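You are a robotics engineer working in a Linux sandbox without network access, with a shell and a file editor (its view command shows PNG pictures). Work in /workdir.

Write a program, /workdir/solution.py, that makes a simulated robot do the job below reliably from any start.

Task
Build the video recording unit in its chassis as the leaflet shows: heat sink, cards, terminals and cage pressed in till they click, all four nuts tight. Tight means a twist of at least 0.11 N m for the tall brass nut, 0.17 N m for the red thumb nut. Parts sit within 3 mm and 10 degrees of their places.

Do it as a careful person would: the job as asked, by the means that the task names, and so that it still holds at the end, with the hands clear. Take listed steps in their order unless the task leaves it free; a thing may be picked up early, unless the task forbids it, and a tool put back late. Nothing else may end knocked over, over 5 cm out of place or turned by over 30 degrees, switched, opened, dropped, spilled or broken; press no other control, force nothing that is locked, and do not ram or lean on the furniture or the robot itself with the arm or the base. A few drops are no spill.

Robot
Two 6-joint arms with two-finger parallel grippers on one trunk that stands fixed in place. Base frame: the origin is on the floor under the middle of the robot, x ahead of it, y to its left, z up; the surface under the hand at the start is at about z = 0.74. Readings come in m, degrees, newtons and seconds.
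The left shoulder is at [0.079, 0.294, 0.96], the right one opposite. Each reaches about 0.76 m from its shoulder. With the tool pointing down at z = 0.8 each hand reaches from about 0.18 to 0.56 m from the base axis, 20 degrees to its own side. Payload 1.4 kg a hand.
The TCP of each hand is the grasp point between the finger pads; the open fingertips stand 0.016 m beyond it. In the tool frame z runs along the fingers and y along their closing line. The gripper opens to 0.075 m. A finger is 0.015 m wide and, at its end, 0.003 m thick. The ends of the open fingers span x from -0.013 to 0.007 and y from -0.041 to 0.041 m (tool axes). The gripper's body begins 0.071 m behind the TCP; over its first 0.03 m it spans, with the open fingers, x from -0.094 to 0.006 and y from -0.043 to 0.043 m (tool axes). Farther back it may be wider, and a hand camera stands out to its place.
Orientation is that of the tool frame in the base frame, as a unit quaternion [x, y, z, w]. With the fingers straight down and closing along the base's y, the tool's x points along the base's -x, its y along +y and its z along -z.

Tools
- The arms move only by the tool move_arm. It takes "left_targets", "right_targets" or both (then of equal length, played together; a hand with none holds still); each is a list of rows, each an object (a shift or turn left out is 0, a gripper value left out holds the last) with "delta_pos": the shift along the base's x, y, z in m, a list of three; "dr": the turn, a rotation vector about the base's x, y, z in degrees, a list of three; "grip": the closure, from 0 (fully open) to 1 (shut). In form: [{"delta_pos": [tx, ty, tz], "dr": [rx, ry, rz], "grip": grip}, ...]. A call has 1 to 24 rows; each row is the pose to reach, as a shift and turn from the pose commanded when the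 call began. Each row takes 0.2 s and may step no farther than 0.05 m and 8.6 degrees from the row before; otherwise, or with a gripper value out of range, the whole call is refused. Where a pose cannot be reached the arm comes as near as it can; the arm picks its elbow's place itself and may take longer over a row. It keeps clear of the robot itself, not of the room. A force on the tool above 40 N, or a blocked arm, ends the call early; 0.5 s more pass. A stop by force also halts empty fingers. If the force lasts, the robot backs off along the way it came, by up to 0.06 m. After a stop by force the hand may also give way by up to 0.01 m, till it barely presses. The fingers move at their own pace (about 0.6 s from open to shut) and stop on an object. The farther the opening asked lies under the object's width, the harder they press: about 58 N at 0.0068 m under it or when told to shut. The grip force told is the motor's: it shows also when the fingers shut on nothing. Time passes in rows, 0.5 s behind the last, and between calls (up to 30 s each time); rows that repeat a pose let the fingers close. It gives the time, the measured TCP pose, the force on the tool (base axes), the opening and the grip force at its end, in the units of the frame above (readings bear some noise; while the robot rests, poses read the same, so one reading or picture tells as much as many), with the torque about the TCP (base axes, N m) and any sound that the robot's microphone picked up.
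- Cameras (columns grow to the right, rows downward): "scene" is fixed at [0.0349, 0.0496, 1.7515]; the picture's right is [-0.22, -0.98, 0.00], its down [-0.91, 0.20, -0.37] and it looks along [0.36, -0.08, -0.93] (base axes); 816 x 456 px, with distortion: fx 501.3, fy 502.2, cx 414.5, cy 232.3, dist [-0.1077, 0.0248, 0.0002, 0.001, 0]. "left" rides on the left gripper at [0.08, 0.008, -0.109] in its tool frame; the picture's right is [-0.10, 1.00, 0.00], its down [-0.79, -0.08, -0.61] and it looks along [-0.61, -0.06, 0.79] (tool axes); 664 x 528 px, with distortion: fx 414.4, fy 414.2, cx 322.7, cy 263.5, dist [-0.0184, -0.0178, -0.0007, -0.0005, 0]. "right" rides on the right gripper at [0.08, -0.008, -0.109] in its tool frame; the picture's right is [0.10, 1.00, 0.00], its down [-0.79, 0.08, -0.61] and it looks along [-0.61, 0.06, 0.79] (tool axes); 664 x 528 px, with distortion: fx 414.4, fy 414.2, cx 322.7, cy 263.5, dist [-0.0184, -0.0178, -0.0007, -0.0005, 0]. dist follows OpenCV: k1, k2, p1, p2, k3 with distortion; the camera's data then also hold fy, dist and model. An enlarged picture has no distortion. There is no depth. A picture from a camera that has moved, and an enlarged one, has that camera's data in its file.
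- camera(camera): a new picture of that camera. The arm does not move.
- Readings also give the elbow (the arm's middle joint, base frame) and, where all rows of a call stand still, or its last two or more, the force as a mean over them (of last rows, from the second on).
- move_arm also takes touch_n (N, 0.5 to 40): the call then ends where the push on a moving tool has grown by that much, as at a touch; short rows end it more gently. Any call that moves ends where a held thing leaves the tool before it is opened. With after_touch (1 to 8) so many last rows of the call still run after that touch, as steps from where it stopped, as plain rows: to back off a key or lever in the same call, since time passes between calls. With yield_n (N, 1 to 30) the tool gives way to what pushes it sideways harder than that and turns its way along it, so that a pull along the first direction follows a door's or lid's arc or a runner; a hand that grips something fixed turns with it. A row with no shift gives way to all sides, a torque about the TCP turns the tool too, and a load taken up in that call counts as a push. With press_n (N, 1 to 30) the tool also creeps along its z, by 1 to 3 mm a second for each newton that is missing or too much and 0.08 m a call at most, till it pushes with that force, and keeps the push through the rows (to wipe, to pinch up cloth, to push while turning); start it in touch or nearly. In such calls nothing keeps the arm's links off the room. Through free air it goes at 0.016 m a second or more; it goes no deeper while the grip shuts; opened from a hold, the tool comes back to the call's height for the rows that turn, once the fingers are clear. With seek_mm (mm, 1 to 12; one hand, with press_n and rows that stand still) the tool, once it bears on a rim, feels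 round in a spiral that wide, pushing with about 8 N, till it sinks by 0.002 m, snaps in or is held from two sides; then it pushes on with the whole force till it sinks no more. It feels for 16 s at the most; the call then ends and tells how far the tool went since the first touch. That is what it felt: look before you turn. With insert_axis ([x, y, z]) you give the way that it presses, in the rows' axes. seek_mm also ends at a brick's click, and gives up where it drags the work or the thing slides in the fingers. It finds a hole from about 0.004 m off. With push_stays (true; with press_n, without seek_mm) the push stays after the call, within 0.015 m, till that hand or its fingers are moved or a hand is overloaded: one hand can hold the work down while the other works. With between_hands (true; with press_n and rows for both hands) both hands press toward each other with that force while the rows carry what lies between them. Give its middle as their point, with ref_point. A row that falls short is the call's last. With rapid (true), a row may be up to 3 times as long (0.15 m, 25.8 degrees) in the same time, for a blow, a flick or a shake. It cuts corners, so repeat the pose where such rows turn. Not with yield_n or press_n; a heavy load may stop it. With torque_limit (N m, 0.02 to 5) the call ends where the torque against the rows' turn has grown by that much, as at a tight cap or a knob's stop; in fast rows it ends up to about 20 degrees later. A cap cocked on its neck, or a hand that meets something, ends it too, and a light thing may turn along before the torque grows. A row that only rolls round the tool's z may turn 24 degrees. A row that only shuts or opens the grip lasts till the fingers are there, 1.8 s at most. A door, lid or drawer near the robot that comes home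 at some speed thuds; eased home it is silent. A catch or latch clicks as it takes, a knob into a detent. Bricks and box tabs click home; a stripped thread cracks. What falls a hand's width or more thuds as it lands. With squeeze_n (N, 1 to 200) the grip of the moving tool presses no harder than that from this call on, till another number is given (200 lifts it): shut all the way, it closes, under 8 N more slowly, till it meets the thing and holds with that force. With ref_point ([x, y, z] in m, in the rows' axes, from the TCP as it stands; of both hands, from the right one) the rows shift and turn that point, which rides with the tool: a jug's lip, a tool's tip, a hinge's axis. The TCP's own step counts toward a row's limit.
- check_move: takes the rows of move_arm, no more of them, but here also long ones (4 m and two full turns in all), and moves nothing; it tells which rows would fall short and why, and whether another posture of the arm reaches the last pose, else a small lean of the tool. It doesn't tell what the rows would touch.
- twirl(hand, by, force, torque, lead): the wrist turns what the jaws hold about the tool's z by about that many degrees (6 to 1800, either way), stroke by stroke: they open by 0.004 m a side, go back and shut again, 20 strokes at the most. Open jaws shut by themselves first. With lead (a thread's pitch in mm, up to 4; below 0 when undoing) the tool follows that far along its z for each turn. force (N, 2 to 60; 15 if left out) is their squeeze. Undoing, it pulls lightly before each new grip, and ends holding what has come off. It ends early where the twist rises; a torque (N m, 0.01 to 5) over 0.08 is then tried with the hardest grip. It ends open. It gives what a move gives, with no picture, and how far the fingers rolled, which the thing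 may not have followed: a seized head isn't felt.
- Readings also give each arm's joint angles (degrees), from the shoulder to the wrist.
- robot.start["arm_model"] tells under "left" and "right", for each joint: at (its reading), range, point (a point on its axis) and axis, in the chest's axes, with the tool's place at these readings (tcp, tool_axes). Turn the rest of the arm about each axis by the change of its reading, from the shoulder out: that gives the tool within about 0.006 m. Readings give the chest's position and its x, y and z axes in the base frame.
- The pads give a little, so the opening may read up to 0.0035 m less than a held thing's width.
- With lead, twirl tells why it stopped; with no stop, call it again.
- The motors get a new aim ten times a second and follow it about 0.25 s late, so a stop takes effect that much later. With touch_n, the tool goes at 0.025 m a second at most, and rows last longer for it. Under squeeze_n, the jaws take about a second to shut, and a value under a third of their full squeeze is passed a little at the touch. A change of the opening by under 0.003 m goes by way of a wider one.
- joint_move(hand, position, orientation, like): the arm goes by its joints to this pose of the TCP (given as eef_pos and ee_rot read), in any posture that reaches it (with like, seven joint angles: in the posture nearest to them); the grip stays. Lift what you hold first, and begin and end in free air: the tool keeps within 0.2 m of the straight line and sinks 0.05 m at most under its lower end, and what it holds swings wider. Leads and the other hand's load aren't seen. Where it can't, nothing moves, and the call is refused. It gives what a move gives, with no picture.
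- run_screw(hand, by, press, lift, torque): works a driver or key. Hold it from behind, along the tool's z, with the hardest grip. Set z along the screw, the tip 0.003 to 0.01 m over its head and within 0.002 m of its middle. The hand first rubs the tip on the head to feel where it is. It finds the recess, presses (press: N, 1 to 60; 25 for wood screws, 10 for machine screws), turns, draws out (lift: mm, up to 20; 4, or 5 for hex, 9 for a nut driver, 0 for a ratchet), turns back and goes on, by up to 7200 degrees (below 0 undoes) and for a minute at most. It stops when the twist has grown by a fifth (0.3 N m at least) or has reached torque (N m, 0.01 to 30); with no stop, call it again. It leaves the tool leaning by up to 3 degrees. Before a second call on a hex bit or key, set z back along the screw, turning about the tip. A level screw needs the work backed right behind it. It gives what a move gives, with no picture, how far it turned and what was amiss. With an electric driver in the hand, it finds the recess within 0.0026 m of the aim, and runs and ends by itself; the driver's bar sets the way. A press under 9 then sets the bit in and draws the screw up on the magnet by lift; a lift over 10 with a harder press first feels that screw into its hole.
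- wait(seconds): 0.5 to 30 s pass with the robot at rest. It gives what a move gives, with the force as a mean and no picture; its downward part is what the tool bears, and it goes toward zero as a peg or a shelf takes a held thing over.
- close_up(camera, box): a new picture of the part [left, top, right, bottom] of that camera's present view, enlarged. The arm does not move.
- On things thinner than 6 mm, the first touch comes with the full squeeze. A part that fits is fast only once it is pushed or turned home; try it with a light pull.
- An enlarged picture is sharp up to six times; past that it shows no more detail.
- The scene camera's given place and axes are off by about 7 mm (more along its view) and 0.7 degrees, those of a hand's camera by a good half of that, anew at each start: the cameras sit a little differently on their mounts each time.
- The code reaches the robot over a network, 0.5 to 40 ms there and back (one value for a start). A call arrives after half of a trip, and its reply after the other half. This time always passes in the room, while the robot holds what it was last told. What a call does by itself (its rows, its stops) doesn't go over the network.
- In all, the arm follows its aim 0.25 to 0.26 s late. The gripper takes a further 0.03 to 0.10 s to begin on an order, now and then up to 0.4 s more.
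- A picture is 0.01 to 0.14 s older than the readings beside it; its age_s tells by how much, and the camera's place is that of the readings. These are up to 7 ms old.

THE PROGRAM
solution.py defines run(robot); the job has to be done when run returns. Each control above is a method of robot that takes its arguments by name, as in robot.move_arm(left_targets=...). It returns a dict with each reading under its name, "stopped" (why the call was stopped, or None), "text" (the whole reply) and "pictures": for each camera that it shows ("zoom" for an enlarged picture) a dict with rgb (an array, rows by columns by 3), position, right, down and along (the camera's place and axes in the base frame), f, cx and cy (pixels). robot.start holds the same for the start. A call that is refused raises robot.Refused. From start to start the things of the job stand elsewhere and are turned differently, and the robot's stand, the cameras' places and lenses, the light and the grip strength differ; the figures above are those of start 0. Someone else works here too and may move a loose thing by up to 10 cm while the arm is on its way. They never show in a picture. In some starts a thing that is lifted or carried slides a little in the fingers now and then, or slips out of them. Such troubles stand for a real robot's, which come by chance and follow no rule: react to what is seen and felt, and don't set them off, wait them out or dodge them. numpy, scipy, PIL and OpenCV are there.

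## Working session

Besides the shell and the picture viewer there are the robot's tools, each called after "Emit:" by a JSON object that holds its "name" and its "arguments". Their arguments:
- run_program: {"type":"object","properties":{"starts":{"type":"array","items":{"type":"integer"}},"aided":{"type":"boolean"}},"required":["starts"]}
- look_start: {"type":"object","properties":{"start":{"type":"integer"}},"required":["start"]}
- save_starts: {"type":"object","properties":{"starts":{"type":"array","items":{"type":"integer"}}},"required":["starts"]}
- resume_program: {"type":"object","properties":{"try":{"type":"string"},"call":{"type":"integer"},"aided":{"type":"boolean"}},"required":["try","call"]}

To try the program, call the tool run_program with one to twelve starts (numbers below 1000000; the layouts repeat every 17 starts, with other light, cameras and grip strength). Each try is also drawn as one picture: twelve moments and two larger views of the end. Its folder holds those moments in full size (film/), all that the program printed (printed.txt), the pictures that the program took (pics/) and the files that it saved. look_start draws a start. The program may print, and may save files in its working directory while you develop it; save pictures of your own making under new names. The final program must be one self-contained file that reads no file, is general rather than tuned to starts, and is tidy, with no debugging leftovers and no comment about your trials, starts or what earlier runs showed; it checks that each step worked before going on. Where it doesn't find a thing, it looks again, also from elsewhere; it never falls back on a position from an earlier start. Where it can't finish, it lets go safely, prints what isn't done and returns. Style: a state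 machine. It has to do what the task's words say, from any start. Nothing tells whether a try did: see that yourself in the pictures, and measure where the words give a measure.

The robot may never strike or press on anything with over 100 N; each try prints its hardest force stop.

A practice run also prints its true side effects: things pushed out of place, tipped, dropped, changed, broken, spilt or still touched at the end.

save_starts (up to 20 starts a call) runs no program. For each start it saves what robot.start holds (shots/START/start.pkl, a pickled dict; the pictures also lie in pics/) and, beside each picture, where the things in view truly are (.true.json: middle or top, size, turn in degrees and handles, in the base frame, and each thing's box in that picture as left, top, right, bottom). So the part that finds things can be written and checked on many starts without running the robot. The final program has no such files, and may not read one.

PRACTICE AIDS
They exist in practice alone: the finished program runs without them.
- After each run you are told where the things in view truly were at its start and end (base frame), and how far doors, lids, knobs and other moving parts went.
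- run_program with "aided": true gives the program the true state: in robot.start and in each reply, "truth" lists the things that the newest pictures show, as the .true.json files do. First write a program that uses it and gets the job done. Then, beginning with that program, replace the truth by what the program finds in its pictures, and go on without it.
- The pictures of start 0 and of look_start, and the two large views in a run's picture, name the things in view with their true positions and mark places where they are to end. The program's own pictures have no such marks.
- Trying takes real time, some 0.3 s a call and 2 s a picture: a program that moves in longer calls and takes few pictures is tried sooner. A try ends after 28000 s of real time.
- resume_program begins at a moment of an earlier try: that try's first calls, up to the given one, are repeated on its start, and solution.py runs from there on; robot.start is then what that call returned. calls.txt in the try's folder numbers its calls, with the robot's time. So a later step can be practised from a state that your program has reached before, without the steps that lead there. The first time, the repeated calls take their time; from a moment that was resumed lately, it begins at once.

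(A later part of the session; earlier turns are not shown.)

```bash
cd /workdir && cat src/a_geometry.py src/b_models.py
```

```text
"""Builds the video recording unit with two soft arms and their hand cameras.

Lengths are in millimetres and angles in degrees. The world frame has its origin on the mat under the middle of
the chassis. Every part is modelled as it sits in the finished unit, with its origin in the middle of its foot.
"""
import copy
import enum
import functools
import itertools

import cv2
import numpy as np
from scipy import sparse
from scipy.spatial import ConvexHull
from scipy.spatial.transform import Rotation

cv2.setNumThreads(1)

# ---------------------------------------------------------------------------------------------------- geometry

X, Y, Z = np.eye(3)
SIDES = {"left": 1, "right": -1}


def unit(v):
    return np.asarray(v, float) / max(np.linalg.norm(v), 1e-12)


def spin(vector):
    """Rotation matrix of a rotation vector in degrees."""
    return cv2.Rodrigues(np.radians(np.asarray(vector, float)))[0]


def spin_of(R):
    """Rotation vector in degrees of a rotation matrix."""
    return Rotation.from_matrix(R[:3, :3]).as_rotvec(degrees=True)


def angle(a, b):
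    return float(np.degrees(np.arccos(np.clip(unit(a) @ unit(b), -1, 1))))


def pose(p=(0, 0, 0), R=None):
    T = np.eye(4)
    T[:3, 3] = p
    if R is not None:
        T[:3, :3] = R
    return T


def inv(T):
    return pose(-T[:3, :3].T @ T[:3, 3], T[:3, :3].T)


def apply(T, points):
    return np.asarray(points) @ T[:3, :3].T + T[:3, 3]


def shifted(T, d):
    return pose(T[:3, 3] + d, T[:3, :3])


def turned(T, vector, about):
    """The pose T after a turn by a world rotation vector about a world point."""
    R = spin(vector)
    return pose(about + R @ (T[:3, 3] - about), R @ T[:3, :3])


def blend(A, B, s, point=(0, 0, 0)):
    """The pose a share s of the way from A to B, with the given point of the body moving straight."""
    R = spin(s * spin_of(B[:3, :3] @ A[:3, :3].T)) @ A[:3, :3]
    return pose((1 - s) * apply(A, point) + s * apply(B, point) - R @ point, R)


def gap(A, B, point=(0, 0, 0)):
    """Distance of a body point and angle between two poses."""
    return (float(np.linalg.norm(apply(A, point) - apply(B, point))),
            float(np.linalg.norm(spin_of(A[:3, :3] @ B[:3, :3].T))))


def swing(a, b):
    """The smallest rotation vector that turns direction a into direction b."""
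    axis = np.cross(a, b)
    if np.linalg.norm(axis) < 1e-9:
        axis = np.cross(a, X if abs(unit(a)[0]) < 0.9 else Y)
    return unit(axis) * angle(a, b)


class Solid:
    """A convex piece of a model, with the lines on it that a camera may see."""

    def __init__(self, corners, colour, lines=(), barrel=None):
        self.corners = np.array(corners, float)
        self.colour = colour
        self.lines = [np.array(line, float) for line in lines]
        self.barrel = barrel
        planes = ConvexHull(self.corners).equations
        self.planes = planes[np.sort(np.unique(planes.round(5) + 0.0, axis=0, return_index=True)[1])]

    def depth(self, points):
        """Signed distance of points from the solid, negative inside."""
        return (points @ self.planes[:, :3].T + self.planes[:, 3]).max(-1)

    def moved(self, T):
        return Solid(apply(T, self.corners), self.colour, [apply(T, line) for line in self.lines],
                     self.barrel and (apply(T, self.barrel[0]), self.barrel[1]))

    def ridges(self):
        """The straight edges of the hull."""
        on = np.abs(self.corners @ self.planes[:, :3].T + self.planes[:, 3]) < 1e-3
        return [self.corners[[i, j]] for i, j in itertools.combinations(range(len(on)), 2)
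                if (on[i] & on[j]).sum() >= 2]


def box(x, y, z, colour, drawn=True):
    corners = np.array(list(itertools.product(x, y, z)), float)
    lines = [corners[[i, i + bit]] for i in range(8) for bit in (1, 2, 4) if not i & bit]
    return Solid(corners, colour, lines if drawn else ())


def span(middle, length):
    return middle - length / 2, middle + length / 2


def ring(centre, radius, axis=2, count=32):
    a = np.linspace(0, 2 * np.pi, count + 1)
    return np.asarray(centre) + radius * np.roll(np.c_[0 * a, np.cos(a), np.sin(a)], axis, 1)


def barrel(foot, radius, length, colour, axis=2):
    ends = np.array([foot, foot + length * np.eye(3)[axis]], float)
    corners = np.vstack([ring(e, radius, axis, 12)[:-1] for e in ends])
    return Solid(corners, colour, [ring(e, radius, axis) for e in ends], (ends, radius))


def patch(x, y, z):
    """The outline of an upright or level rectangle; one of the three ranges is a single number."""
    corners = np.array(list(itertools.product(*map(np.atleast_1d, (x, y, z)))), float)
    return corners[[0, 1, 3, 2, 0]]


def socket(middle, opening, z, wall, chamfer, colour):
    """Four walls round an opening whose mouth is chamfered."""
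    section = [(0, z[0]), (wall, z[0]), (wall, z[1]), (chamfer, z[1]), (0, z[1] - chamfer)]
    solids = []
    for axis, sign in itertools.product((0, 1), (-1, 1)):
        def rail(out, height, extra):
            ends = np.tile([*middle, height], (2, 1)).astype(float)
            ends[:, axis] += sign * (opening[axis] / 2 + out)
            ends[:, 1 - axis] += span(0, opening[1 - axis] + 2 * extra)
            return ends

        lines = [rail(out, height, out) for out, height in section]
        lines += [np.array([lines[1][axis ^ (sign > 0)], lines[2][axis ^ (sign > 0)]])]
        solids.append(Solid(np.vstack([rail(*s, wall) for s in section]), colour, lines))
    return solids


def along(lines, step):
    """Evenly spaced points on polylines, with their tangents."""
    points, tangents = [np.zeros((0, 3))], [np.zeros((0, 3))]
    for line in lines:
        d = np.diff(line, axis=0)
        length = np.linalg.norm(d, axis=1)
        run = np.r_[0, np.cumsum(length)]
        count = max(int(round(run[-1] / step)), 1 if len(line) == 2 else 8)
        s = (np.arange(count) + 0.5) / count * run[-1]
        k = np.searchsorted(run, s) - 1
        tangents.append(d[k] / length[k, None])
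        points.append(line[k] + tangents[-1] * (s - run[k])[:, None])
    return np.vstack(points), np.vstack(tangents)


class Model:
    """A rigid thing made of convex solids, with marks (polylines) drawn and paints (solids) laid on it."""

    def __init__(self, solids, marks=(), step=1.5, halo=0.8, paints=()):
        self.solids, self.step, self.halo, self.paints = solids, step, halo, paints
        self.planes = np.vstack([s.planes for s in solids]).astype(np.float32)
        self.first = np.cumsum([0] + [len(s.planes) for s in solids])[:-1]
        self.corners = np.vstack([s.corners for s in solids])
        self.low, self.high = self.corners.min(0), self.corners.max(0)
        self.middle = (self.low + self.high) / 2
        self.radius = float(np.linalg.norm(self.corners - self.middle, axis=1).max())
        self.marks = marks
        self._edges = None

    def skin(self):
        """Points along all ridges."""
        return np.vstack([self.corners, along([r for s in self.solids for r in s.ridges()], 4.0)[0]])

    def balls(self):
        """The middle and the radius of each solid."""
        middles = [(s.corners.min(0) + s.corners.max(0)) / 2 for s in self.solids]
        return np.array(middles), np.array([np.linalg.norm(s.corners - m, axis=1).max() for s, m in zip(self.solids, middles)])

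    def depths(self, points):
        points = np.asarray(points, np.float32)
        return np.maximum.reduceat(points @ self.planes[:, :3].T + self.planes[:, 3], self.first, axis=1)

    def depth(self, points):
        return self.depths(points).min(1)

    def edges(self):
        """Points and tangents on the creases, colour borders and marks."""
        if self._edges is None:
            p, t = along([line for s in self.solids for line in s.lines], self.step)
            u = np.cross(t, np.where(np.abs(t[:, 2:]) > 0.9, X, Z))
            u /= np.linalg.norm(u, axis=1, keepdims=True)
            v = np.cross(t, u)
            colours = np.unique([s.colour for s in self.solids], return_inverse=True)[1]
            around = []
            for a, b in ((1, 1), (1, -1), (-1, -1), (-1, 1)):
                d = self.depths(p + 0.45 * (a * u + b * v))
                around.append(np.where(d.min(1) < 0, colours[d.argmin(1)], -1))
            around = np.array(around)
            flush = ((around == np.roll(around, 1, 0)).sum(0) == 2) & ((around < 0).sum(0) == 2)
            keep = (around < 0).any(0) & ~flush
            keep &= self._first_of_its_place(p)
            mp, mt = along(self.marks, self.step)
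            self._edges = np.vstack([p[keep], mp]), np.vstack([t[keep], mt])
        return self._edges

    @staticmethod
    def _first_of_its_place(points):
        keep = np.zeros(len(points), bool)
        keep[np.unique(points.round(1) + 0.0, axis=0, return_index=True)[1]] = True
        return keep

    def outline(self, eye):
        """The edges, with the flanks of round solids as seen from the eye (model frame)."""
        lines = []
        for s in self.solids:
            if s.barrel:
                ends, radius = s.barrel
                side = radius * unit(np.cross(ends[1] - ends[0], eye - ends[0]))
                lines += [ends + side, ends - side]
        p, t = along(lines, self.step)
        return np.vstack([self.edges()[0], p]), np.vstack([self.edges()[1], t])

    def entry(self, eye, points, grow=0.0):
        """For each ray from the eye to a point and each solid: the share of the way at which it enters (or inf)."""
        start = (self.planes[:, :3] @ eye + self.planes[:, 3] - grow).astype(np.float32)
        rate = np.asarray(points - eye, np.float32) @ self.planes[:, :3].T
        with np.errstate(divide="ignore", invalid="ignore"):
            cross = -start / rate
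        enter = np.maximum.reduceat(np.where(rate < 0, cross, 0), self.first, axis=1)
        leave = np.minimum.reduceat(np.where(rate >= 0, cross, np.inf), self.first, axis=1)
        return np.where(enter < leave, enter, np.inf)

    def hides(self, eye, points, grow=-0.12):
        return self.entry(eye, points, grow).min(1) < 1

    def colours_seen(self, eye, points):
        """The colour at which each ray from the eye through a point meets the model; empty where it misses."""
        entries = self.entry(eye, points)
        share = entries.min(1)
        names = np.array([s.colour for s in self.solids], "U8")[entries.argmin(1)]
        hits = eye + np.minimum(share, 9)[:, None] * (points - eye)
        for paint in self.paints:
            names[paint.depth(hits) < 0] = paint.colour
        return np.where(np.isfinite(share), names, "")

# ------------------------------------------------------------------------------------------------------ models

TABLE_Z, TABLE_FRONT = -10.0, -295.0
MAT = ((-254.3, 92.9), (-325.8, 291.5))
FLOOR_Z, BOARD_Z, PCB = 5.0, 9.0, 1.6
BOARD_AT = np.array([10.0, 35.0, BOARD_Z])
STUDS = ((30.0, -5.0), (-24.0, 75.0))
STUD_TOP = 20.2
POSTS = ((53.0, -24.5), (-53.0, -24.5))
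SHOULDER_Z, POST_TOP = 82.0, 93.0
LID_HEIGHT, LID_WALL = 67.0, 2.0


def at(x, y, z):
    return np.array([x, y, z], float)


def block(middle, size, z, colour, drawn=True):
    return box(span(middle[0], size[0]), span(middle[1], size[1]), z, colour, drawn)


def fence(middle, size, wall, z, colour):
    """Four plain walls of the given outer size."""
    (x, y), (a, b) = middle, size
    return [solid for s in (-0.5, 0.5) for solid in (block((x + s * (a - wall), y), (wall, b), z, colour),
                                                     block((x, y + s * (b - wall)), (a - 2 * wall, wall), z, colour))]


def chassis_solids():
    floor = (FLOOR_Z, BOARD_Z)
    solids = [block((0, 0), (125, 185), (0, FLOOR_Z), "grey")]
    solids += fence((0, 0), (130, 190), 2.5, (0, 24.5), "black") + fence((0, 0), (146, 206), 7.7, (0, 6), "wood")
    for x, y in STUDS:
        solids += [barrel(at(x, y, FLOOR_Z), 3.8, 4, "brass"), barrel(at(x, y, BOARD_Z), 1.9, 10, "brass")]
    for x, y in POSTS:
        solids += [barrel(at(x, y, FLOOR_Z), 4.35, SHOULDER_Z - FLOOR_Z, "steel"),
                   barrel(at(x, y, SHOULDER_Z), 2.45, POST_TOP - SHOULDER_Z, "steel")]
    for x, y in ((50, 79), (48, 41), (6, 35), (-30, -9), (-30, 29)):
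        solids.append(barrel(at(x, y, FLOOR_Z), 3.8, floor[1] - floor[0], "black"))
    for s in (-1, 1):
        solids += [block((0, -60 + 29.1 * s), (60, 2.6), (FLOOR_Z, 15), "black"),
                   block((56.15 * s, -60), (2.6, 40), (FLOOR_Z, 15), "black")]
    solids += socket((-48, 40), (11.8, 41.7), (FLOOR_Z, 19.5), 2.1, 1.7, "black")
    return solids + socket((-58, 40), (4.4, 41.7), (FLOOR_Z, 19.2), 2.1, 1.7, "black")


HOLDERS = {
    "power card": ((-170, 262.8), (43.8, 3.8), 10), "terminal a": ((-170, 202.8), (8.6, 24.5), 5),
    "terminal b": ((-170, 137.8), (8.6, 24.5), 5), "coin cell": ((-170, 77.8), (21.8, 5), 10),
    "fan": ((-132, 17.8), (11.8, 41.8), 6), "filter": ((-195, 17.8), (4.8, 41.8), 14),
    "memory card": ((-75, 167.8), (3.8, 55.8), 10), "disk a": ((-160, -157.2), (101.8, 16.8), 9.5),
    "disk b": ((-160, -222.2), (101.8, 16.8), 9.5)}


def holder_solids():
    solids = [block((32, y), (70, 6), (0, 7.7), "wood") for y in (199.8, 259.8)]
    for middle, opening, height in HOLDERS.values():
        solids += fence(middle, np.add(opening, 9.2), 4.6, (0, height), "wood")
    return solids


def board_model():
    def slot(middle, outer, top, colour):
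        return socket(middle, np.subtract(outer, 5.2), (PCB, top), 2.6, 1.5, colour)

    solids = [block((0, 0), (94, 108), (0, PCB), "pcb"), block((-4, 4), (24, 24), (PCB, 2.5), "steel"),
              block((-3, -24), (7.5, 12), (PCB, 14.7), "yellow")]
    solids += [block((x, -24), (5.25, 12), (PCB, 14.7), "black") for x in (-9.375, 3.375)]
    solids += slot((-38, -8), (8.4, 60.4), 8.7, "white") + slot((10, 42), (48.4, 8.4), 8.6, "black")
    solids += slot((-16, -40), (26, 9), 8.7, "black") + slot((-4, 4), (38.2, 38.2), 4.6, "black")
    solids += slot((36, 22), (11.3, 27.4), 7.4, "green") + slot((36, -10), (11.3, 27.4), 7.4, "green")
    chips = ((41, 46, 6, 6), (39, -42, 8, 10), (22, 12, 6, 10), (22, -6, 6, 8), (16, -22, 6, 8), (16, 29.5, 10, 7),
             (0, 29.5, 6, 7), (-16, 29.5, 8, 7), (-28, -0.5, 4, 19), (-38, -46, 10, 6))
    solids += [block(c[:2], c[2:], (PCB, 2.05), "black") for c in chips]
    return Model(solids, [ring(at(x, y, BOARD_Z + PCB) - BOARD_AT, r) for x, y in STUDS for r in (2.6, 5.1)])


def terminal_model():
    places = 4.52 * np.arange(-2, 3)
    return Model([block((0, 0), (9.85, 23.8), (6, 18.1), "green"), block((0, 0), (6, 22), (0, 6), "green")],
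                 [ring(at(0, y, 18.2), 1.5, 2, 16) for y in places]
                 + [patch(x, span(y, 2.8), (8.2, 12.2)) for y in places for x in (-5, 5)], 0.6,
                 paints=[barrel(at(0, y, 17.5), 1.5, 1, "steel") for y in places]
                 + [block((0, y), (11, 2.8), (8.2, 12.2), "black") for y in places])


def cage_model():
    solids = [block((0, 0), (108, 54), (0, 2.3), "teal"), block((0, 0), (44, 3.8), (2.3, 40), "teal")]
    return Model(solids + [s for y in (-16, 16) for s in socket((0, y), (102.2, 16.6), (2.3, 22), 2.8, 1.5, "teal")])


def lid_model():
    under = LID_HEIGHT - LID_WALL
    solids = fence((0, 0), (137, 197), LID_WALL, (0, under), "black")
    solids += [block((0, 0), (137, 197), (under, LID_HEIGHT), "black")]
    solids += [block((5.8 * k, 0), (2.8, 90), (LID_HEIGHT, 83), "steel") for k in range(-2, 3)]
    return Model(solids, [ring(at(x, y, LID_HEIGHT), 3) for x, y in POSTS], 2.0)


CHASSIS = Model(chassis_solids(), step=2.0)
FIXTURES = Model(holder_solids())
KIT = Model(CHASSIS.solids + FIXTURES.solids + [box(*MAT, (TABLE_Z, 0), "mat")], step=2.0)
SURROUNDINGS = Model([box((-55, 300), (312, 700), (TABLE_Z, 55), "tray"), box((-270, 90), (-700, -352), (TABLE_Z, 45), "tray"),
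                      box((95, 400), (-700, -300), (TABLE_Z, 40), "cloth"),
                      Solid([(x, y, z) for x, z in ((100, TABLE_Z), (175, 260), (260, TABLE_Z)) for y in (-200, 200)], "paper")])
TRUNK = Model([box((-200, 165), (-380, 380), (500, 860), "trunk")]
              + [barrel(at(60, y, 500), 78, 530, "trunk") for y in (-300, 300)])
TRUNK_SEEN = Model([box((-200, 138), (-360, 360), (700, 835), "trunk")])
MODELS = {
    "board": board_model(),
    "brass nut": Model([barrel(at(0, 0, 0), 5.5, 13, "brass"), barrel(at(0, 0, 13), 7.75, 9, "brass")],
                       [ring(at(0, 0, z), 2.35) for z in (0, 22)], 0.6),
    "coin cell": Model([barrel(at(0, -1.6, 10), 10, 3.2, "steel", 1)], step=0.7),
    "heat sink": Model([block((0, 0), (32, 32), (0, 4.3), "steel")]
                       + [block((0, 30 * (k / 7 - 0.5)), (32, 2), (4.3, 18.3), "steel") for k in range(8)], step=1.0),
    "power card": Model([block((0, 0), (42, 2), (0, 32), "red"), block((0, 0), (16, 10), (10.8, 28.8), "yellow")]
                        + [block((x, 0), (6, 4.7), (10.8, 28.8), "black") for x in (-15, 15)], step=0.7),
    "memory card": Model([block((0, 0), (2, 54), (0, 28), "blue")]
                         + [block((0, 12.7 * (k - 1.5)), (4.4, 10), (10, 25), "black") for k in range(4)], step=1.0),
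    "terminal": terminal_model(),
    "fan": Model([block((0, 0), (9.5, 39.7), (0.15, 39.85), "black")],
                 [ring(at(x, 0, 20), r, 0) for x in (-4.85, 4.85) for r in (7.8, 18.5)], 1.0,
                 paints=[barrel(at(-6, 0, 20), 7.8, 12, "white", 0)]),
    "filter": Model([block((0, 0), (3, 40), (0, 56), "blue")], [patch(x, span(0, 34.5), (3, 42)) for x in (-1.5, 1.5)], 1.0,
                    paints=[block((0, 0), (4, 34.5), (3, 42), "steel")]),
    "cage": cage_model(),
    "disk": Model([block((0, 0), (100, 15), (0, 70), "black")], paints=[block((0, 0), (94, 16), (3, 67), "label")]),
    "lid": lid_model(),
    "red nut": Model([barrel(at(0, 0, 0), 5.8, 5, "red"), barrel(at(0, 0, 5), 11.8, 9, "red")],
                     [ring(at(0, 0, z), 2.85) for z in (0, 14)], 0.6)}

# The finger's sections from its tip back: z, the x of its slanted edge and its thickness.
FINGER = ((16, -5.2, 2.8), (0.5, -18.7, 5.4), (-11, -31.5, 7.4), (-34, -60, 17), (-47, -94, 23.5), (-68, -94, 23.5))
FINGER_FRONT, WIDEST = 6.0, 75.0


def finger_solids(width):
    return [Solid([(x, sign * (width / 2 + y), z) for z, back, thick in pair for x in (FINGER_FRONT, back) for y in (0, thick)],
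                  "hand") for sign in (-1, 1) for pair in zip(FINGER, FINGER[1:])]


def body_solids(side):
    eye = 8 * SIDES[side]
    cube = at(86, eye, -116) + np.array(list(itertools.product((-11.5, 11.5), repeat=3))) @ spin(37.6 * Y)
    return [box((-94, 6), (-43, 43), (-86, -56), "hand"), box((-94, -70), (-20, 20), (-112, -86), "hand"),
            barrel(at(-44, 0, -205), 30, 120, "hand"), box((-15, 80), span(eye, 11), (-122, -110), "hand"),
            Solid(cube, "hand")]


@functools.lru_cache(64)
def hand_cover(width):
    """What the hand hides from its own camera."""
    return Model(finger_solids(width) + [box((-94, 6), (-43 - width / 4, 43 + width / 4), (-86, -54), "hand")], halo=1.0)


def finger_outlines(width):
    """The lines that bound both fingers in the picture of their own camera."""
    lines = ([(-5.13, 0, 16), (-18.66, 0, 0.5), (-38.18, 1.96, -17), (-60.14, 0.16, -34)],
             [(6, 2.81, 15.36), (6, 7.41, -11.11), (6, 16.43, -33)], [(6, 2, 16), (6, 0, 16), (-5.13, 0, 16)])
    marks = [(np.array(line) + width / 2 * Y) * (1, sign, 1) for line in lines for sign in (-1, 1)]
    return Model([box((-1, 1), (-1, 1), (40, 41), "hand", False)], marks, 0.8)
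```

```bash
cd /workdir && cat src/c_vision.py src/d_kinematics.py src/e_world.py
```

```text
# ------------------------------------------------------------------------------------------------------ vision

EDGE_CONTRAST = 0.02
DIRECTIONS = 8
HAND_SIZE, HAND_FOCUS, HAND_CENTRE = np.array([664, 528]), 414.4, np.array([322.7, 263.5])


# Each colour is a mixture: weight, then mean and spread of red less green, blue less green and brightness.
# All are logarithms, taken relative to the mat as the same camera shows it.
PALETTE = {
    "mat": [(1, 0, 0, -.02, .04, .03, .2)],
    "table": [(1, .56, -.03, .06, .04, .05, .22)],
    "wood": [(.25, .35, -.13, -.64, .14, .09, .44), (.75, .54, -.08, -.02, .04, .05, .32)],
    "green": [(.41, -.08, -.31, -.85, .14, .06, .34), (.59, -.03, -.21, 0, .06, .07, .24)],
    "pcb": [(.19, .08, .03, -.29, .13, .09, .45), (.81, -.31, -.2, -.54, .12, .06, .25)],
    "brass": [(.17, .76, -1.04, -.95, .07, .25, .29), (.44, .62, -.78, -.46, .04, .1, .34),
              (.07, .47, -.53, .46, .07, .11, .21), (.32, .25, -.89, -.96, .09, .19, .25)],
    "yellow": [(.79, .53, -.72, .14, .03, .2, .28), (.21, .67, -.86, -.86, .11, .18, .36)],
    "red": [(.29, .99, .21, .08, .2, .03, .24), (.26, 1.13, -.05, -.93, .24, .07, .34), (.45, 1.43, .13, -.33, .1, .05, .23)],
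    "teal": [(.3, -.33, .11, -1.08, .09, .06, .29), (.39, -.57, .26, -1.24, .12, .05, .33), (.31, -.21, .26, -.22, .17, .03, .28)],
    "blue": [(1, 0, .63, -.47, .13, .14, .38)],
    "steel": [(.16, .52, -.07, -.39, .06, .08, .31), (.62, .35, .2, -.13, .04, .05, .57), (.22, .14, .03, -.34, .15, .05, .3)],
    "black": [(.4, .29, .08, -1.09, .15, .09, .48), (.6, .37, .24, -.57, .03, .04, .31)],
    "white": [(1, .34, .15, .08, .06, .06, .44)],
    "label": [(.73, .31, .08, -.27, .1, .07, .29), (.13, .53, .13, -.55, .1, .21, .34), (.14, 1, .69, -.92, .1, .09, .23)]}
COLOURS = list(PALETTE)
TINT_LOW, TINT_STEP, TINT_BINS = np.float32([-1, -1.8, -2.2]), np.float32([0.04, 0.04, 0.25]), (75, 80, 14)
COLOUR_WEIGHT = 0.1


def shades(rgb):
    return np.log(np.asarray(rgb, np.float32) + 10)


@functools.cache
def odds_table():
    """For each tint and each colour: how much likelier the tint is for that colour than for the ground (-1 to 1)."""
    tints = TINT_LOW + TINT_STEP * (np.indices(TINT_BINS).reshape(3, -1).T + 0.5)
    chances = []
    for parts in map(np.array, PALETTE.values()):
        spread = np.hypot(parts[:, 4:], (0.03, 0.03, 0.1))
        far = (((tints[:, None] - parts[:, 1:4]) / spread) ** 2).sum(2)
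        chances.append((1 + far / 6) ** -4.5 @ (parts[:, 0] / spread.prod(1)))
    chances = np.array(chances).T + 0.1
    plain = chances[:, :3] @ (0.5, 0.3, 0.1) + 0.1 * chances[:, 3:].mean(1)
    return np.tanh(0.35 * np.log(chances / plain[:, None])).astype(np.float32)


def colour_odds(rgb, white):
    x = shades(rgb) - np.float32(white)
    tints = np.stack([x[..., 0] - x[..., 1], x[..., 2] - x[..., 1], x.mean(-1)], -1)
    bins = np.clip((tints - TINT_LOW) / TINT_STEP, 0, np.subtract(TINT_BINS, 1)).astype(np.int32)
    return odds_table()[np.ravel_multi_index(np.moveaxis(bins, -1, 0), TINT_BINS)]


def edge_strength(J, direction):
    """How clearly each pixel of a structure tensor lies on an edge whose normal has that angle (radians)."""
    across = J @ np.float32([np.cos(direction) ** 2, np.sin(2 * direction), np.sin(direction) ** 2])
    return across / (across + (2 * EDGE_CONTRAST) ** 2) * (across / (J[..., 0] + J[..., 2] + 1e-9)) ** 3


class View:
    """A pinhole picture. T is the pose of its camera in whatever frame the caller works in."""

    def __init__(self, picture, T=None):
        self.rgb = picture["rgb"]
        self.f, self.centre = picture["f"], np.array([picture["cx"], picture["cy"]])
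        if "dist" in picture:
            given, wanted = (np.array([[self.f, 0, self.centre[0]], [0, fy, self.centre[1]], [0, 0, 1]])
                             for fy in (picture["fy"], self.f))
            maps = cv2.initUndistortRectifyMap(given, np.asarray(picture["dist"]), None, wanted,
                                               self.rgb.shape[1::-1], cv2.CV_32FC1)
            self.rgb = cv2.remap(self.rgb, *maps, cv2.INTER_CUBIC, borderMode=cv2.BORDER_REPLICATE)
        self.size = np.array(self.rgb.shape[1::-1])
        self.told = pose(1000 * np.asarray(picture["position"]), Rotation.from_matrix(
            np.array([picture["right"], picture["down"], picture["along"]]).T).as_matrix())
        self.T = self.told if T is None else T
        self._tensors, self._planes = {}, {}

    def pixels(self, points):
        q = apply(inv(self.T), points)
        return self.centre + self.f * q[..., :2] / np.maximum(q[..., 2:], 1.0)

    def inside(self, pixels, margin=3):
        return ((pixels > margin) & (pixels < self.size - 1 - margin)).all(-1)

    def rays(self, pixels):
        d = (np.asarray(pixels, float) - self.centre) / self.f
        return np.concatenate([d, np.ones_like(d[..., :1])], -1) @ self.T[:3, :3].T

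    def on_level(self, pixels, z):
        d = self.rays(pixels)
        return self.T[:3, 3] + d * (z - self.T[2, 3]) / np.minimum(d[..., 2:], -0.05)

    def redrawn(self, R, f, size):
        """The picture as a camera in the same place would show it, with other axes, focal length and size."""
        other = copy.copy(self)
        other.T, other.f, other.size = pose(self.T[:3, 3], R), f, np.array([size, size])
        other.centre, other._tensors, other._planes = (other.size - 1) / 2, {}, {}
        source, target = (np.array([[v.f, 0, v.centre[0]], [0, v.f, v.centre[1]], [0, 0, 1]]) @ v.T[:3, :3].T
                          for v in (self, other))
        other.rgb = cv2.warpPerspective(cv2.GaussianBlur(self.rgb, (0, 0), max(0.4 * self.f / f, 0.3)),
                                        target @ np.linalg.inv(source), (size, size), borderMode=cv2.BORDER_REPLICATE)
        return other

    def smooth(self):
        return cv2.blur(self.rgb, (3, 3))

    def tensor(self, level):
        """The colour structure tensor of the picture, halved so many times."""
        if level not in self._tensors:
            image = np.log(self.rgb.astype(np.float32) + 25)
            for _ in range(level):
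                image = cv2.pyrDown(image)
            image = cv2.GaussianBlur(image, (0, 0), 0.8 if level == 0 else 0.4)
            gx, gy = (cv2.Scharr(image, cv2.CV_32F, *d, scale=1 / 32) for d in ((1, 0), (0, 1)))
            self._tensors[level] = np.dstack([(a * b).mean(2) for a, b in ((gx, gx), (gx, gy), (gy, gy))])
        return self._tensors[level]

    def edge_planes(self, level):
        """For each of some directions, how much more a pixel is an edge with that normal than its surroundings."""
        if level not in self._planes:
            planes = [edge_strength(self.tensor(level), k * np.pi / DIRECTIONS) for k in range(DIRECTIONS)]
            self._planes[level] = np.array([p - 0.5 * cv2.blur(p, (9, 9)) for p in planes])
        return self._planes[level]

    def crossings(self, pixels, normals, reach):
        """Edges met along each normal within reach pixels: their offsets and their strengths (0 to 1)."""
        level = int(np.clip(np.log2(max(reach, 1) / 6), 0, 3))
        scale = 2 ** level
        steps = np.arange(-np.ceil(reach / scale) - 1, np.ceil(reach / scale) + 1.1, 0.7)
        grid = (pixels[:, None] / scale + steps[:, None] * normals[:, None]).astype(np.float32)
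        J = cv2.remap(self.tensor(level), grid[..., 0], grid[..., 1], cv2.INTER_CUBIC)
        nx, ny = normals[:, :1], normals[:, 1:]
        across = np.maximum(J[..., 0] * nx * nx + 2 * J[..., 1] * nx * ny + J[..., 2] * ny * ny, 1e-10)
        share = np.clip(across / (np.abs(J[..., 0] + J[..., 2]) + 1e-9), 0, 1)
        g = np.log(across)
        before, here, after = g[:, :-2], g[:, 1:-1], g[:, 2:]
        strength = (across / (across + EDGE_CONTRAST ** 2) * share ** 4)[:, 1:-1]
        strength = np.where((here > before) & (here >= after), strength, 0)
        offset = steps[1:-1] + 0.35 * np.clip((after - before) / np.maximum(2 * here - before - after, 1e-6), -1, 1)
        best = np.argsort(-strength, axis=1)[:, :5]
        return scale * np.take_along_axis(offset, best, 1), np.take_along_axis(strength, best, 1)


def seen_edges(model, T, view, covers=(), most=600):
    """The model's edge points and tangents (model frame) that show in a view. covers: (model, pose) in front."""
    eye = apply(inv(T), view.T[:3, 3])
    p, t = model.outline(eye)
    sight = (p - eye) / np.linalg.norm(p - eye, axis=1, keepdims=True)
    keep = view.inside(view.pixels(apply(T, p))) & (np.abs((sight * t).sum(1)) < 0.97)
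    keep &= apply(inv(view.T) @ T, p)[:, 2] > 20
    p, t = p[keep], t[keep]
    if len(p) > 3 * most:
        pick = np.random.default_rng(0).permutation(len(p))[:3 * most]
        p, t = p[pick], t[pick]
    for other, where in [(model, T), *covers]:
        if len(p):
            local = inv(where) @ T
            keep = ~other.hides(apply(local, eye), apply(local, p), -0.12 if other is model else other.halo)
            p, t = p[keep], t[keep]
    return p, t


def image_normals(view, points, tangents):
    here = view.pixels(points)
    d = view.pixels(points + 0.1 * tangents) - here
    return here, d[:, ::-1] * (1, -1) / (np.linalg.norm(d, axis=1, keepdims=True) + 1e-12)


def pixel_rates(view, points, normals, about):
    """How far each point moves along its image normal for a shift (mm) and a turn (degrees) about a point."""
    q = apply(inv(view.T), points)
    g = view.f / q[:, 2:] * np.c_[normals, -(normals * q[:, :2]).sum(1) / q[:, 2]] @ view.T[:3, :3].T
    return np.c_[g, np.radians(np.cross(points - about, g))]


def nearest_crossing(offsets, strengths, now, sigma):
    """Soft choice among the edges met: the way still to go, and how much it counts."""
    w = strengths * np.exp(-0.5 * ((offsets - now[:, None]) / sigma) ** 2)
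    total = w.sum(1)
    return (w * offsets).sum(1) / (total + 1e-9) - now, total / (total + 0.3)


def trust(shift, turn):
    """Information matrix of a pose known to so many mm and degrees (numbers or triples)."""
    return np.diag(1 / np.r_[np.broadcast_to(shift, 3), np.broadcast_to(turn, 3)].astype(float) ** 2)


class Fit:
    """A pose, the share of the model's edges found there, their number and the information on the pose:
    in all, and from the pictures alone."""

    def __init__(self, T, score=0.0, count=0, info=None, seen=None):
        self.T, self.score, self.count, self.info, self.seen = T, score, count, info, seen


def fit(model, views, T, prior, blurs=(2.0, 1.0, 0.5, 0.25), covers=(), about=None, anchor=None, most=600):
    """Pulls a model onto the edges in the views, from far (blurs, in mm) to near.

    prior is the information on the pose anchor (T if none), for shifts of and turns about the point about.
    """
    anchor = T if anchor is None else anchor
    local = model.middle if about is None else apply(inv(T), about)
    result = Fit(T, info=prior)
    for blur in blurs:
        groups = []
        for view in views:
            p, t = seen_edges(model, T, view, covers, most)
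            if len(p) > 3:
                world = apply(T, p)
                pixels, normals = image_normals(view, world, t @ T[:3, :3].T)
                sigma = max(blur * view.f / np.median(apply(inv(view.T), world)[:, 2]), 0.7)
                groups.append((view, p, pixels, normals, sigma, view.crossings(pixels, normals, 3 * sigma)))
        if not groups:
            return Fit(T, info=prior)
        for _ in range(5):
            centre = apply(T, local)
            off = np.r_[centre - apply(anchor, local), spin_of(T[:3, :3] @ anchor[:3, :3].T)]
            H, b, found = prior.copy(), -prior @ off, []
            for view, p, pixels, normals, sigma, (offsets, strengths) in groups:
                world = apply(T, p)
                now = ((view.pixels(world) - pixels) * normals).sum(1)
                way, weight = nearest_crossing(offsets, strengths, now, sigma)
                J = pixel_rates(view, world, normals, centre)
                w = weight / (1.5 * sigma) ** 2 * min(1.0, 150 / len(p))
                H += J.T @ (J * w[:, None])
                b += J.T @ (w * way)
                found.append((strengths * np.exp(-0.5 * ((offsets - now[:, None]) / (1.3 * sigma)) ** 2)).max(1))
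            step = 1.3 * np.linalg.solve(H, b)
            T = shifted(turned(T, step[3:], centre), step[:3])
        found = np.concatenate(found)
        result = Fit(T, float(found.mean()), len(found), H, H - prior)
    return result


def slide(model, view, poses, reach, cell, covers=(), most=250):
    """Slides each pose across the picture by up to reach mm, in steps of about cell mm: [(score, pose)], best first."""
    depth = apply(inv(view.T) @ poses[0], model.middle)[2]
    level = int(np.clip(np.round(np.log2(cell * view.f / depth)), 0, 4))
    scale = 2 ** level
    r = int(np.ceil(reach * view.f / depth / scale))
    planes = np.pad(view.edge_planes(level), ((0, 0), (r + 1, r + 1), (r + 1, r + 1)))
    windows = np.lib.stride_tricks.sliding_window_view(planes, (2 * r + 1, 2 * r + 1), (1, 2))
    results = []
    for T in poses:
        p, t = seen_edges(model, T, view, covers, most)
        if len(p) < 12:
            continue
        pixels, normals = image_normals(view, apply(T, p), t @ T[:3, :3].T)
        direction = np.round(np.arctan2(normals[:, 1], normals[:, 0]) / np.pi * DIRECTIONS).astype(int) % DIRECTIONS
        u, v = np.round(pixels / scale).astype(int).T + 1
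        weight = np.bincount(direction)[direction] ** -0.4
        scores = np.tensordot((weight / weight.sum()).astype(np.float32), windows[direction, v, u], 1)
        dv, du = np.unravel_index(scores.argmax(), scores.shape)
        way = view.T[:3, :3] @ [du - r, dv - r, 0] * scale * np.median(apply(inv(view.T) @ T, p)[:, 2]) / view.f
        results.append((float(scores.max()), shifted(T, way)))
    return sorted(results, key=lambda item: -item[0])

# -------------------------------------------------------------------------------------------------- kinematics

SHOULDER, SHOULDER_OUT, UPPER, FORE, WRIST = np.array([60.0, 300.0, 960.0]), 20.0, 264.0, 252.24, 74.0
FLANGE = np.array([-44.0, 0.0, -166.3])
JOINT_LOW = np.array([-115.0, -80.0, 16.0, -69.0, -82.0, -112.0])
JOINT_HIGH = np.array([115.0, 110.0, 145.0, 97.0, 82.0, 112.0])
DOWN = np.diag([-1.0, 1.0, -1.0])


def chain(side, q):
    """The tool's pose and each joint's point and axis (base frame) for joint angles: waist, shoulder, elbow,
    wrist pitch, wrist yaw and roll."""
    q = np.radians(q)
    out, across = np.array([np.cos(q[0]), np.sin(q[0]), 0]), np.array([-np.sin(q[0]), np.cos(q[0]), 0])
    lean = np.cumsum(q[1:4])[:, None]
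    links = np.sin(lean) * out + np.cos(lean) * Z
    base = SHOULDER * (1, SIDES[side], 1)
    points = np.cumsum([base, SHOULDER_OUT * out, *(links * [[UPPER], [FORE], [WRIST]]), 0 * Z], axis=0)
    hinge = np.cos(lean[2]) * out - np.sin(lean[2]) * Z
    z, sideways = np.cos(q[4]) * links[2] + np.sin(q[4]) * across, np.cos(q[4]) * across - np.sin(q[4]) * links[2]
    R = np.array([np.cos(q[5]) * hinge + np.sin(q[5]) * sideways, np.cos(q[5]) * sideways - np.sin(q[5]) * hinge, z]).T
    return pose(points[4] - R @ FLANGE, R), points, np.array([Z, across, across, across, -hinge, z])


def joints(side, T):
    """Joint angles for tool poses (base frame; one or a stack). Out of reach, the elbow's angle is 0."""
    x, z = T[..., :3, 0], T[..., :3, 2]
    w = T[..., :3, 3] + T[..., :3, :3] @ FLANGE - SHOULDER * (1, SIDES[side], 1)
    waist = np.arctan2(w[..., 1], w[..., 0])
    c, s = np.cos(waist), np.sin(waist)
    yaw = np.arcsin(np.clip(c * z[..., 1] - s * z[..., 0], -1, 1))
    lean = np.arctan2(c * z[..., 0] + s * z[..., 1], z[..., 2]) % (2 * np.pi)
    u = np.hypot(w[..., 0], w[..., 1]) - SHOULDER_OUT - WRIST * np.sin(lean)
    v = w[..., 2] - WRIST * np.cos(lean)
    elbow = np.arccos(np.clip((u * u + v * v - UPPER ** 2 - FORE ** 2) / (2 * UPPER * FORE), -1, 1))
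    shoulder = np.arctan2(u, v) - np.arctan2(FORE * np.sin(elbow), UPPER + FORE * np.cos(elbow))
    x_out, x_across = c * x[..., 0] + s * x[..., 1], c * x[..., 1] - s * x[..., 0]
    roll = np.arctan2(np.cos(yaw) * x_across - np.sin(yaw) * (np.sin(lean) * x_out + np.cos(lean) * x[..., 2]),
                      np.cos(lean) * x_out - np.sin(lean) * x[..., 2])
    return np.degrees(np.stack([waist, shoulder, elbow, lean - shoulder - elbow, yaw, roll], -1))


def leeway(q):
    """Degrees by which the joint nearest to its limit stays inside it."""
    return np.minimum(q - JOINT_LOW, JOINT_HIGH - q).min(-1)


def jacobian(side, q, point=None):
    """Shift (mm) of the TCP or another point of the tool, and turn (degrees), for a degree of each joint."""
    T, points, axes = chain(side, q)
    return np.vstack([np.radians(np.cross(axes, (T[:3, 3] if point is None else point) - points)).T, axes.T])

# ------------------------------------------------------------------------------------------------- free space

GRID_LOW, GRID_SIZE = np.array([-620, -700]), np.array([960, 1400])
RINGS = (0, 1, 2, 3, 5, 8, 12, 18)
HERE = np.eye(4)


def stamp(heights, model, T):
    """Raises a height map (tenths of a mm, one cell for each mm) to the top of a model."""
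    for solid in model.solids:
        corners = apply(T, solid.corners)[:, :2] - GRID_LOW
        low, high = (np.clip(np.round(v).astype(int), 0, GRID_SIZE) for v in (corners.min(0), corners.max(0) + 1))
        x, y = np.ogrid[low[0]:high[0], low[1]:high[1]]
        top, bottom = np.full((x.size, y.size), 1e3), -1e3
        for a, b, c, d in solid.planes @ inv(T):
            level = -(a * (x + GRID_LOW[0]) + b * (y + GRID_LOW[1]) + d - 0.3 * np.hypot(a, b))
            if c >= -1e-6:
                top = np.minimum(top, level / max(c, 1e-6))
            else:
                bottom = np.maximum(bottom, level / c)
        window = heights[low[0]:high[0], low[1]:high[1]]
        window[:] = np.maximum(window, np.where(top > bottom, 10 * top, -1e4))


@functools.cache
def bare_heights():
    heights = np.full(GRID_SIZE, 10 * TABLE_Z, np.int16)
    heights[:int(TABLE_FRONT) - GRID_LOW[0] - 15] = -2000
    stamp(heights, KIT, HERE)
    stamp(heights, SURROUNDINGS, HERE)
    return heights


def ground(points):
    """The height of the mat or the table at these places."""
    x, y = np.asarray(points)[..., 0], np.asarray(points)[..., 1]
    return np.where((x > MAT[0][0]) & (x < MAT[0][1]) & (y > MAT[1][0]) & (y < MAT[1][1]), 0.0, TABLE_Z)


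class Relief:
    """The highest thing within each of some distances from every place on the table."""

    def __init__(self, things=()):
        heights = bare_heights().copy()
        for model, T in things:
            stamp(heights, model, T)
        levels = [heights]
        for r in range(1, RINGS[-1] + 1):
            heights = cv2.dilate(heights, cv2.getStructuringElement((cv2.MORPH_CROSS, cv2.MORPH_RECT)[r % 2], (3, 3)))
            if r in RINGS:
                levels.append(heights)
        self.levels = cv2.merge(levels).reshape(-1, len(RINGS))

    @staticmethod
    def cells(points):
        x, y = (np.clip(points[..., k] + (0.5 - GRID_LOW[k]), 0, GRID_SIZE[k] - 1).astype(np.int32) for k in (0, 1))
        return x * GRID_SIZE[1] + y

    def height(self, points, ring=0):
        return self.levels[self.cells(points), ring] / 10

    def clearance(self, points):
        """How far points are from the nearest thing, up to the widest ring; negative under a surface."""
        over = points[..., 2:].astype(np.float32) - np.float32(0.1) * self.levels.take(self.cells(points), 0)
        nearest = np.minimum(over[..., 0], RINGS[-1])
        for k in range(1, len(RINGS)):
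            nearest = np.minimum(nearest, np.maximum(over[..., k], RINGS[k - 1] + 0.5))
        return nearest

    def room(self, poses, shell):
        """The least clearance, beyond their allowances, of a shell's points at each of a stack of poses."""
        result = [np.zeros(0)]
        count = max(60000 // len(shell), 1)
        for k in range(0, len(poses), count):
            T = np.asarray(poses[k:k + count], np.float32)
            points = shell[:, :3] @ T[:, :3, :3].transpose(0, 2, 1) + T[:, None, :3, 3]
            result.append((self.clearance(points) - shell[:, 3]).min(1))
        return np.concatenate(result)

    def shows(self, eye, points):
        """Whether points are in plain sight from the eye."""
        way = eye - points
        probes = points + np.arange(12, 160, 7)[:, None, None] * way
        return (self.height(probes, 2) < probes[..., 2]).all(0)


def surface(solids, spacing):
    """Points spread over the faces of solids."""
    points = []
    for solid in solids:
        for a, b, c in solid.corners[ConvexHull(solid.corners).simplices]:
            n = int(2 * max(np.linalg.norm(b - a), np.linalg.norm(c - a)) / spacing) + 1
            u, v = np.array([(i, j) for i in range(n + 1) for j in range(n + 1 - i)]).T[..., None] / n
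            points.append(a + u * (b - a) + v * (c - a))
    ridges = along([ridge for solid in solids for ridge in solid.ridges()], spacing)[0]
    points = np.vstack([ridges, *points])
    first = np.unique(np.floor(points / spacing), axis=0, return_index=True)[1]
    return np.vstack([solid.corners for solid in solids] + [points[first]])


def shell_of(points, allowance):
    return np.c_[points, np.broadcast_to(allowance, len(points))].astype(np.float32)


@functools.cache
def hand_parts(side, rough):
    """Points on one finger and on the rest of the hand, each with the clearance that it needs at the least."""
    finger, body = finger_solids(0)[len(FINGER) - 1:], body_solids(side)
    if rough:
        points = [np.unique(np.vstack([s.corners for s in solids]), axis=0) for solids in (finger[:4], body[:1] + body[3:])]
        points[0] = np.vstack([points[0], along([r for s in finger[:4] for r in s.ridges() if np.ptp(r[:, 2]) > 1], 9)[0]])
    else:
        points = [np.vstack([surface(finger[:2], 3), surface(finger[2:], 7)]), surface(body, 9)]
    return [shell_of(p, np.interp(-p[:, 2], (-16, 0, 15, 60, 200), (0, 0.3, 1.5, 3.5, 6))) for p in points]


def hand_shell(side, width, rough=False):
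    finger, body = hand_parts(side, rough)
    finger = finger + np.float32([0, width / 2, 0, 0])
    return np.vstack([finger, finger * np.float32([1, -1, 1, 1]), body])
```

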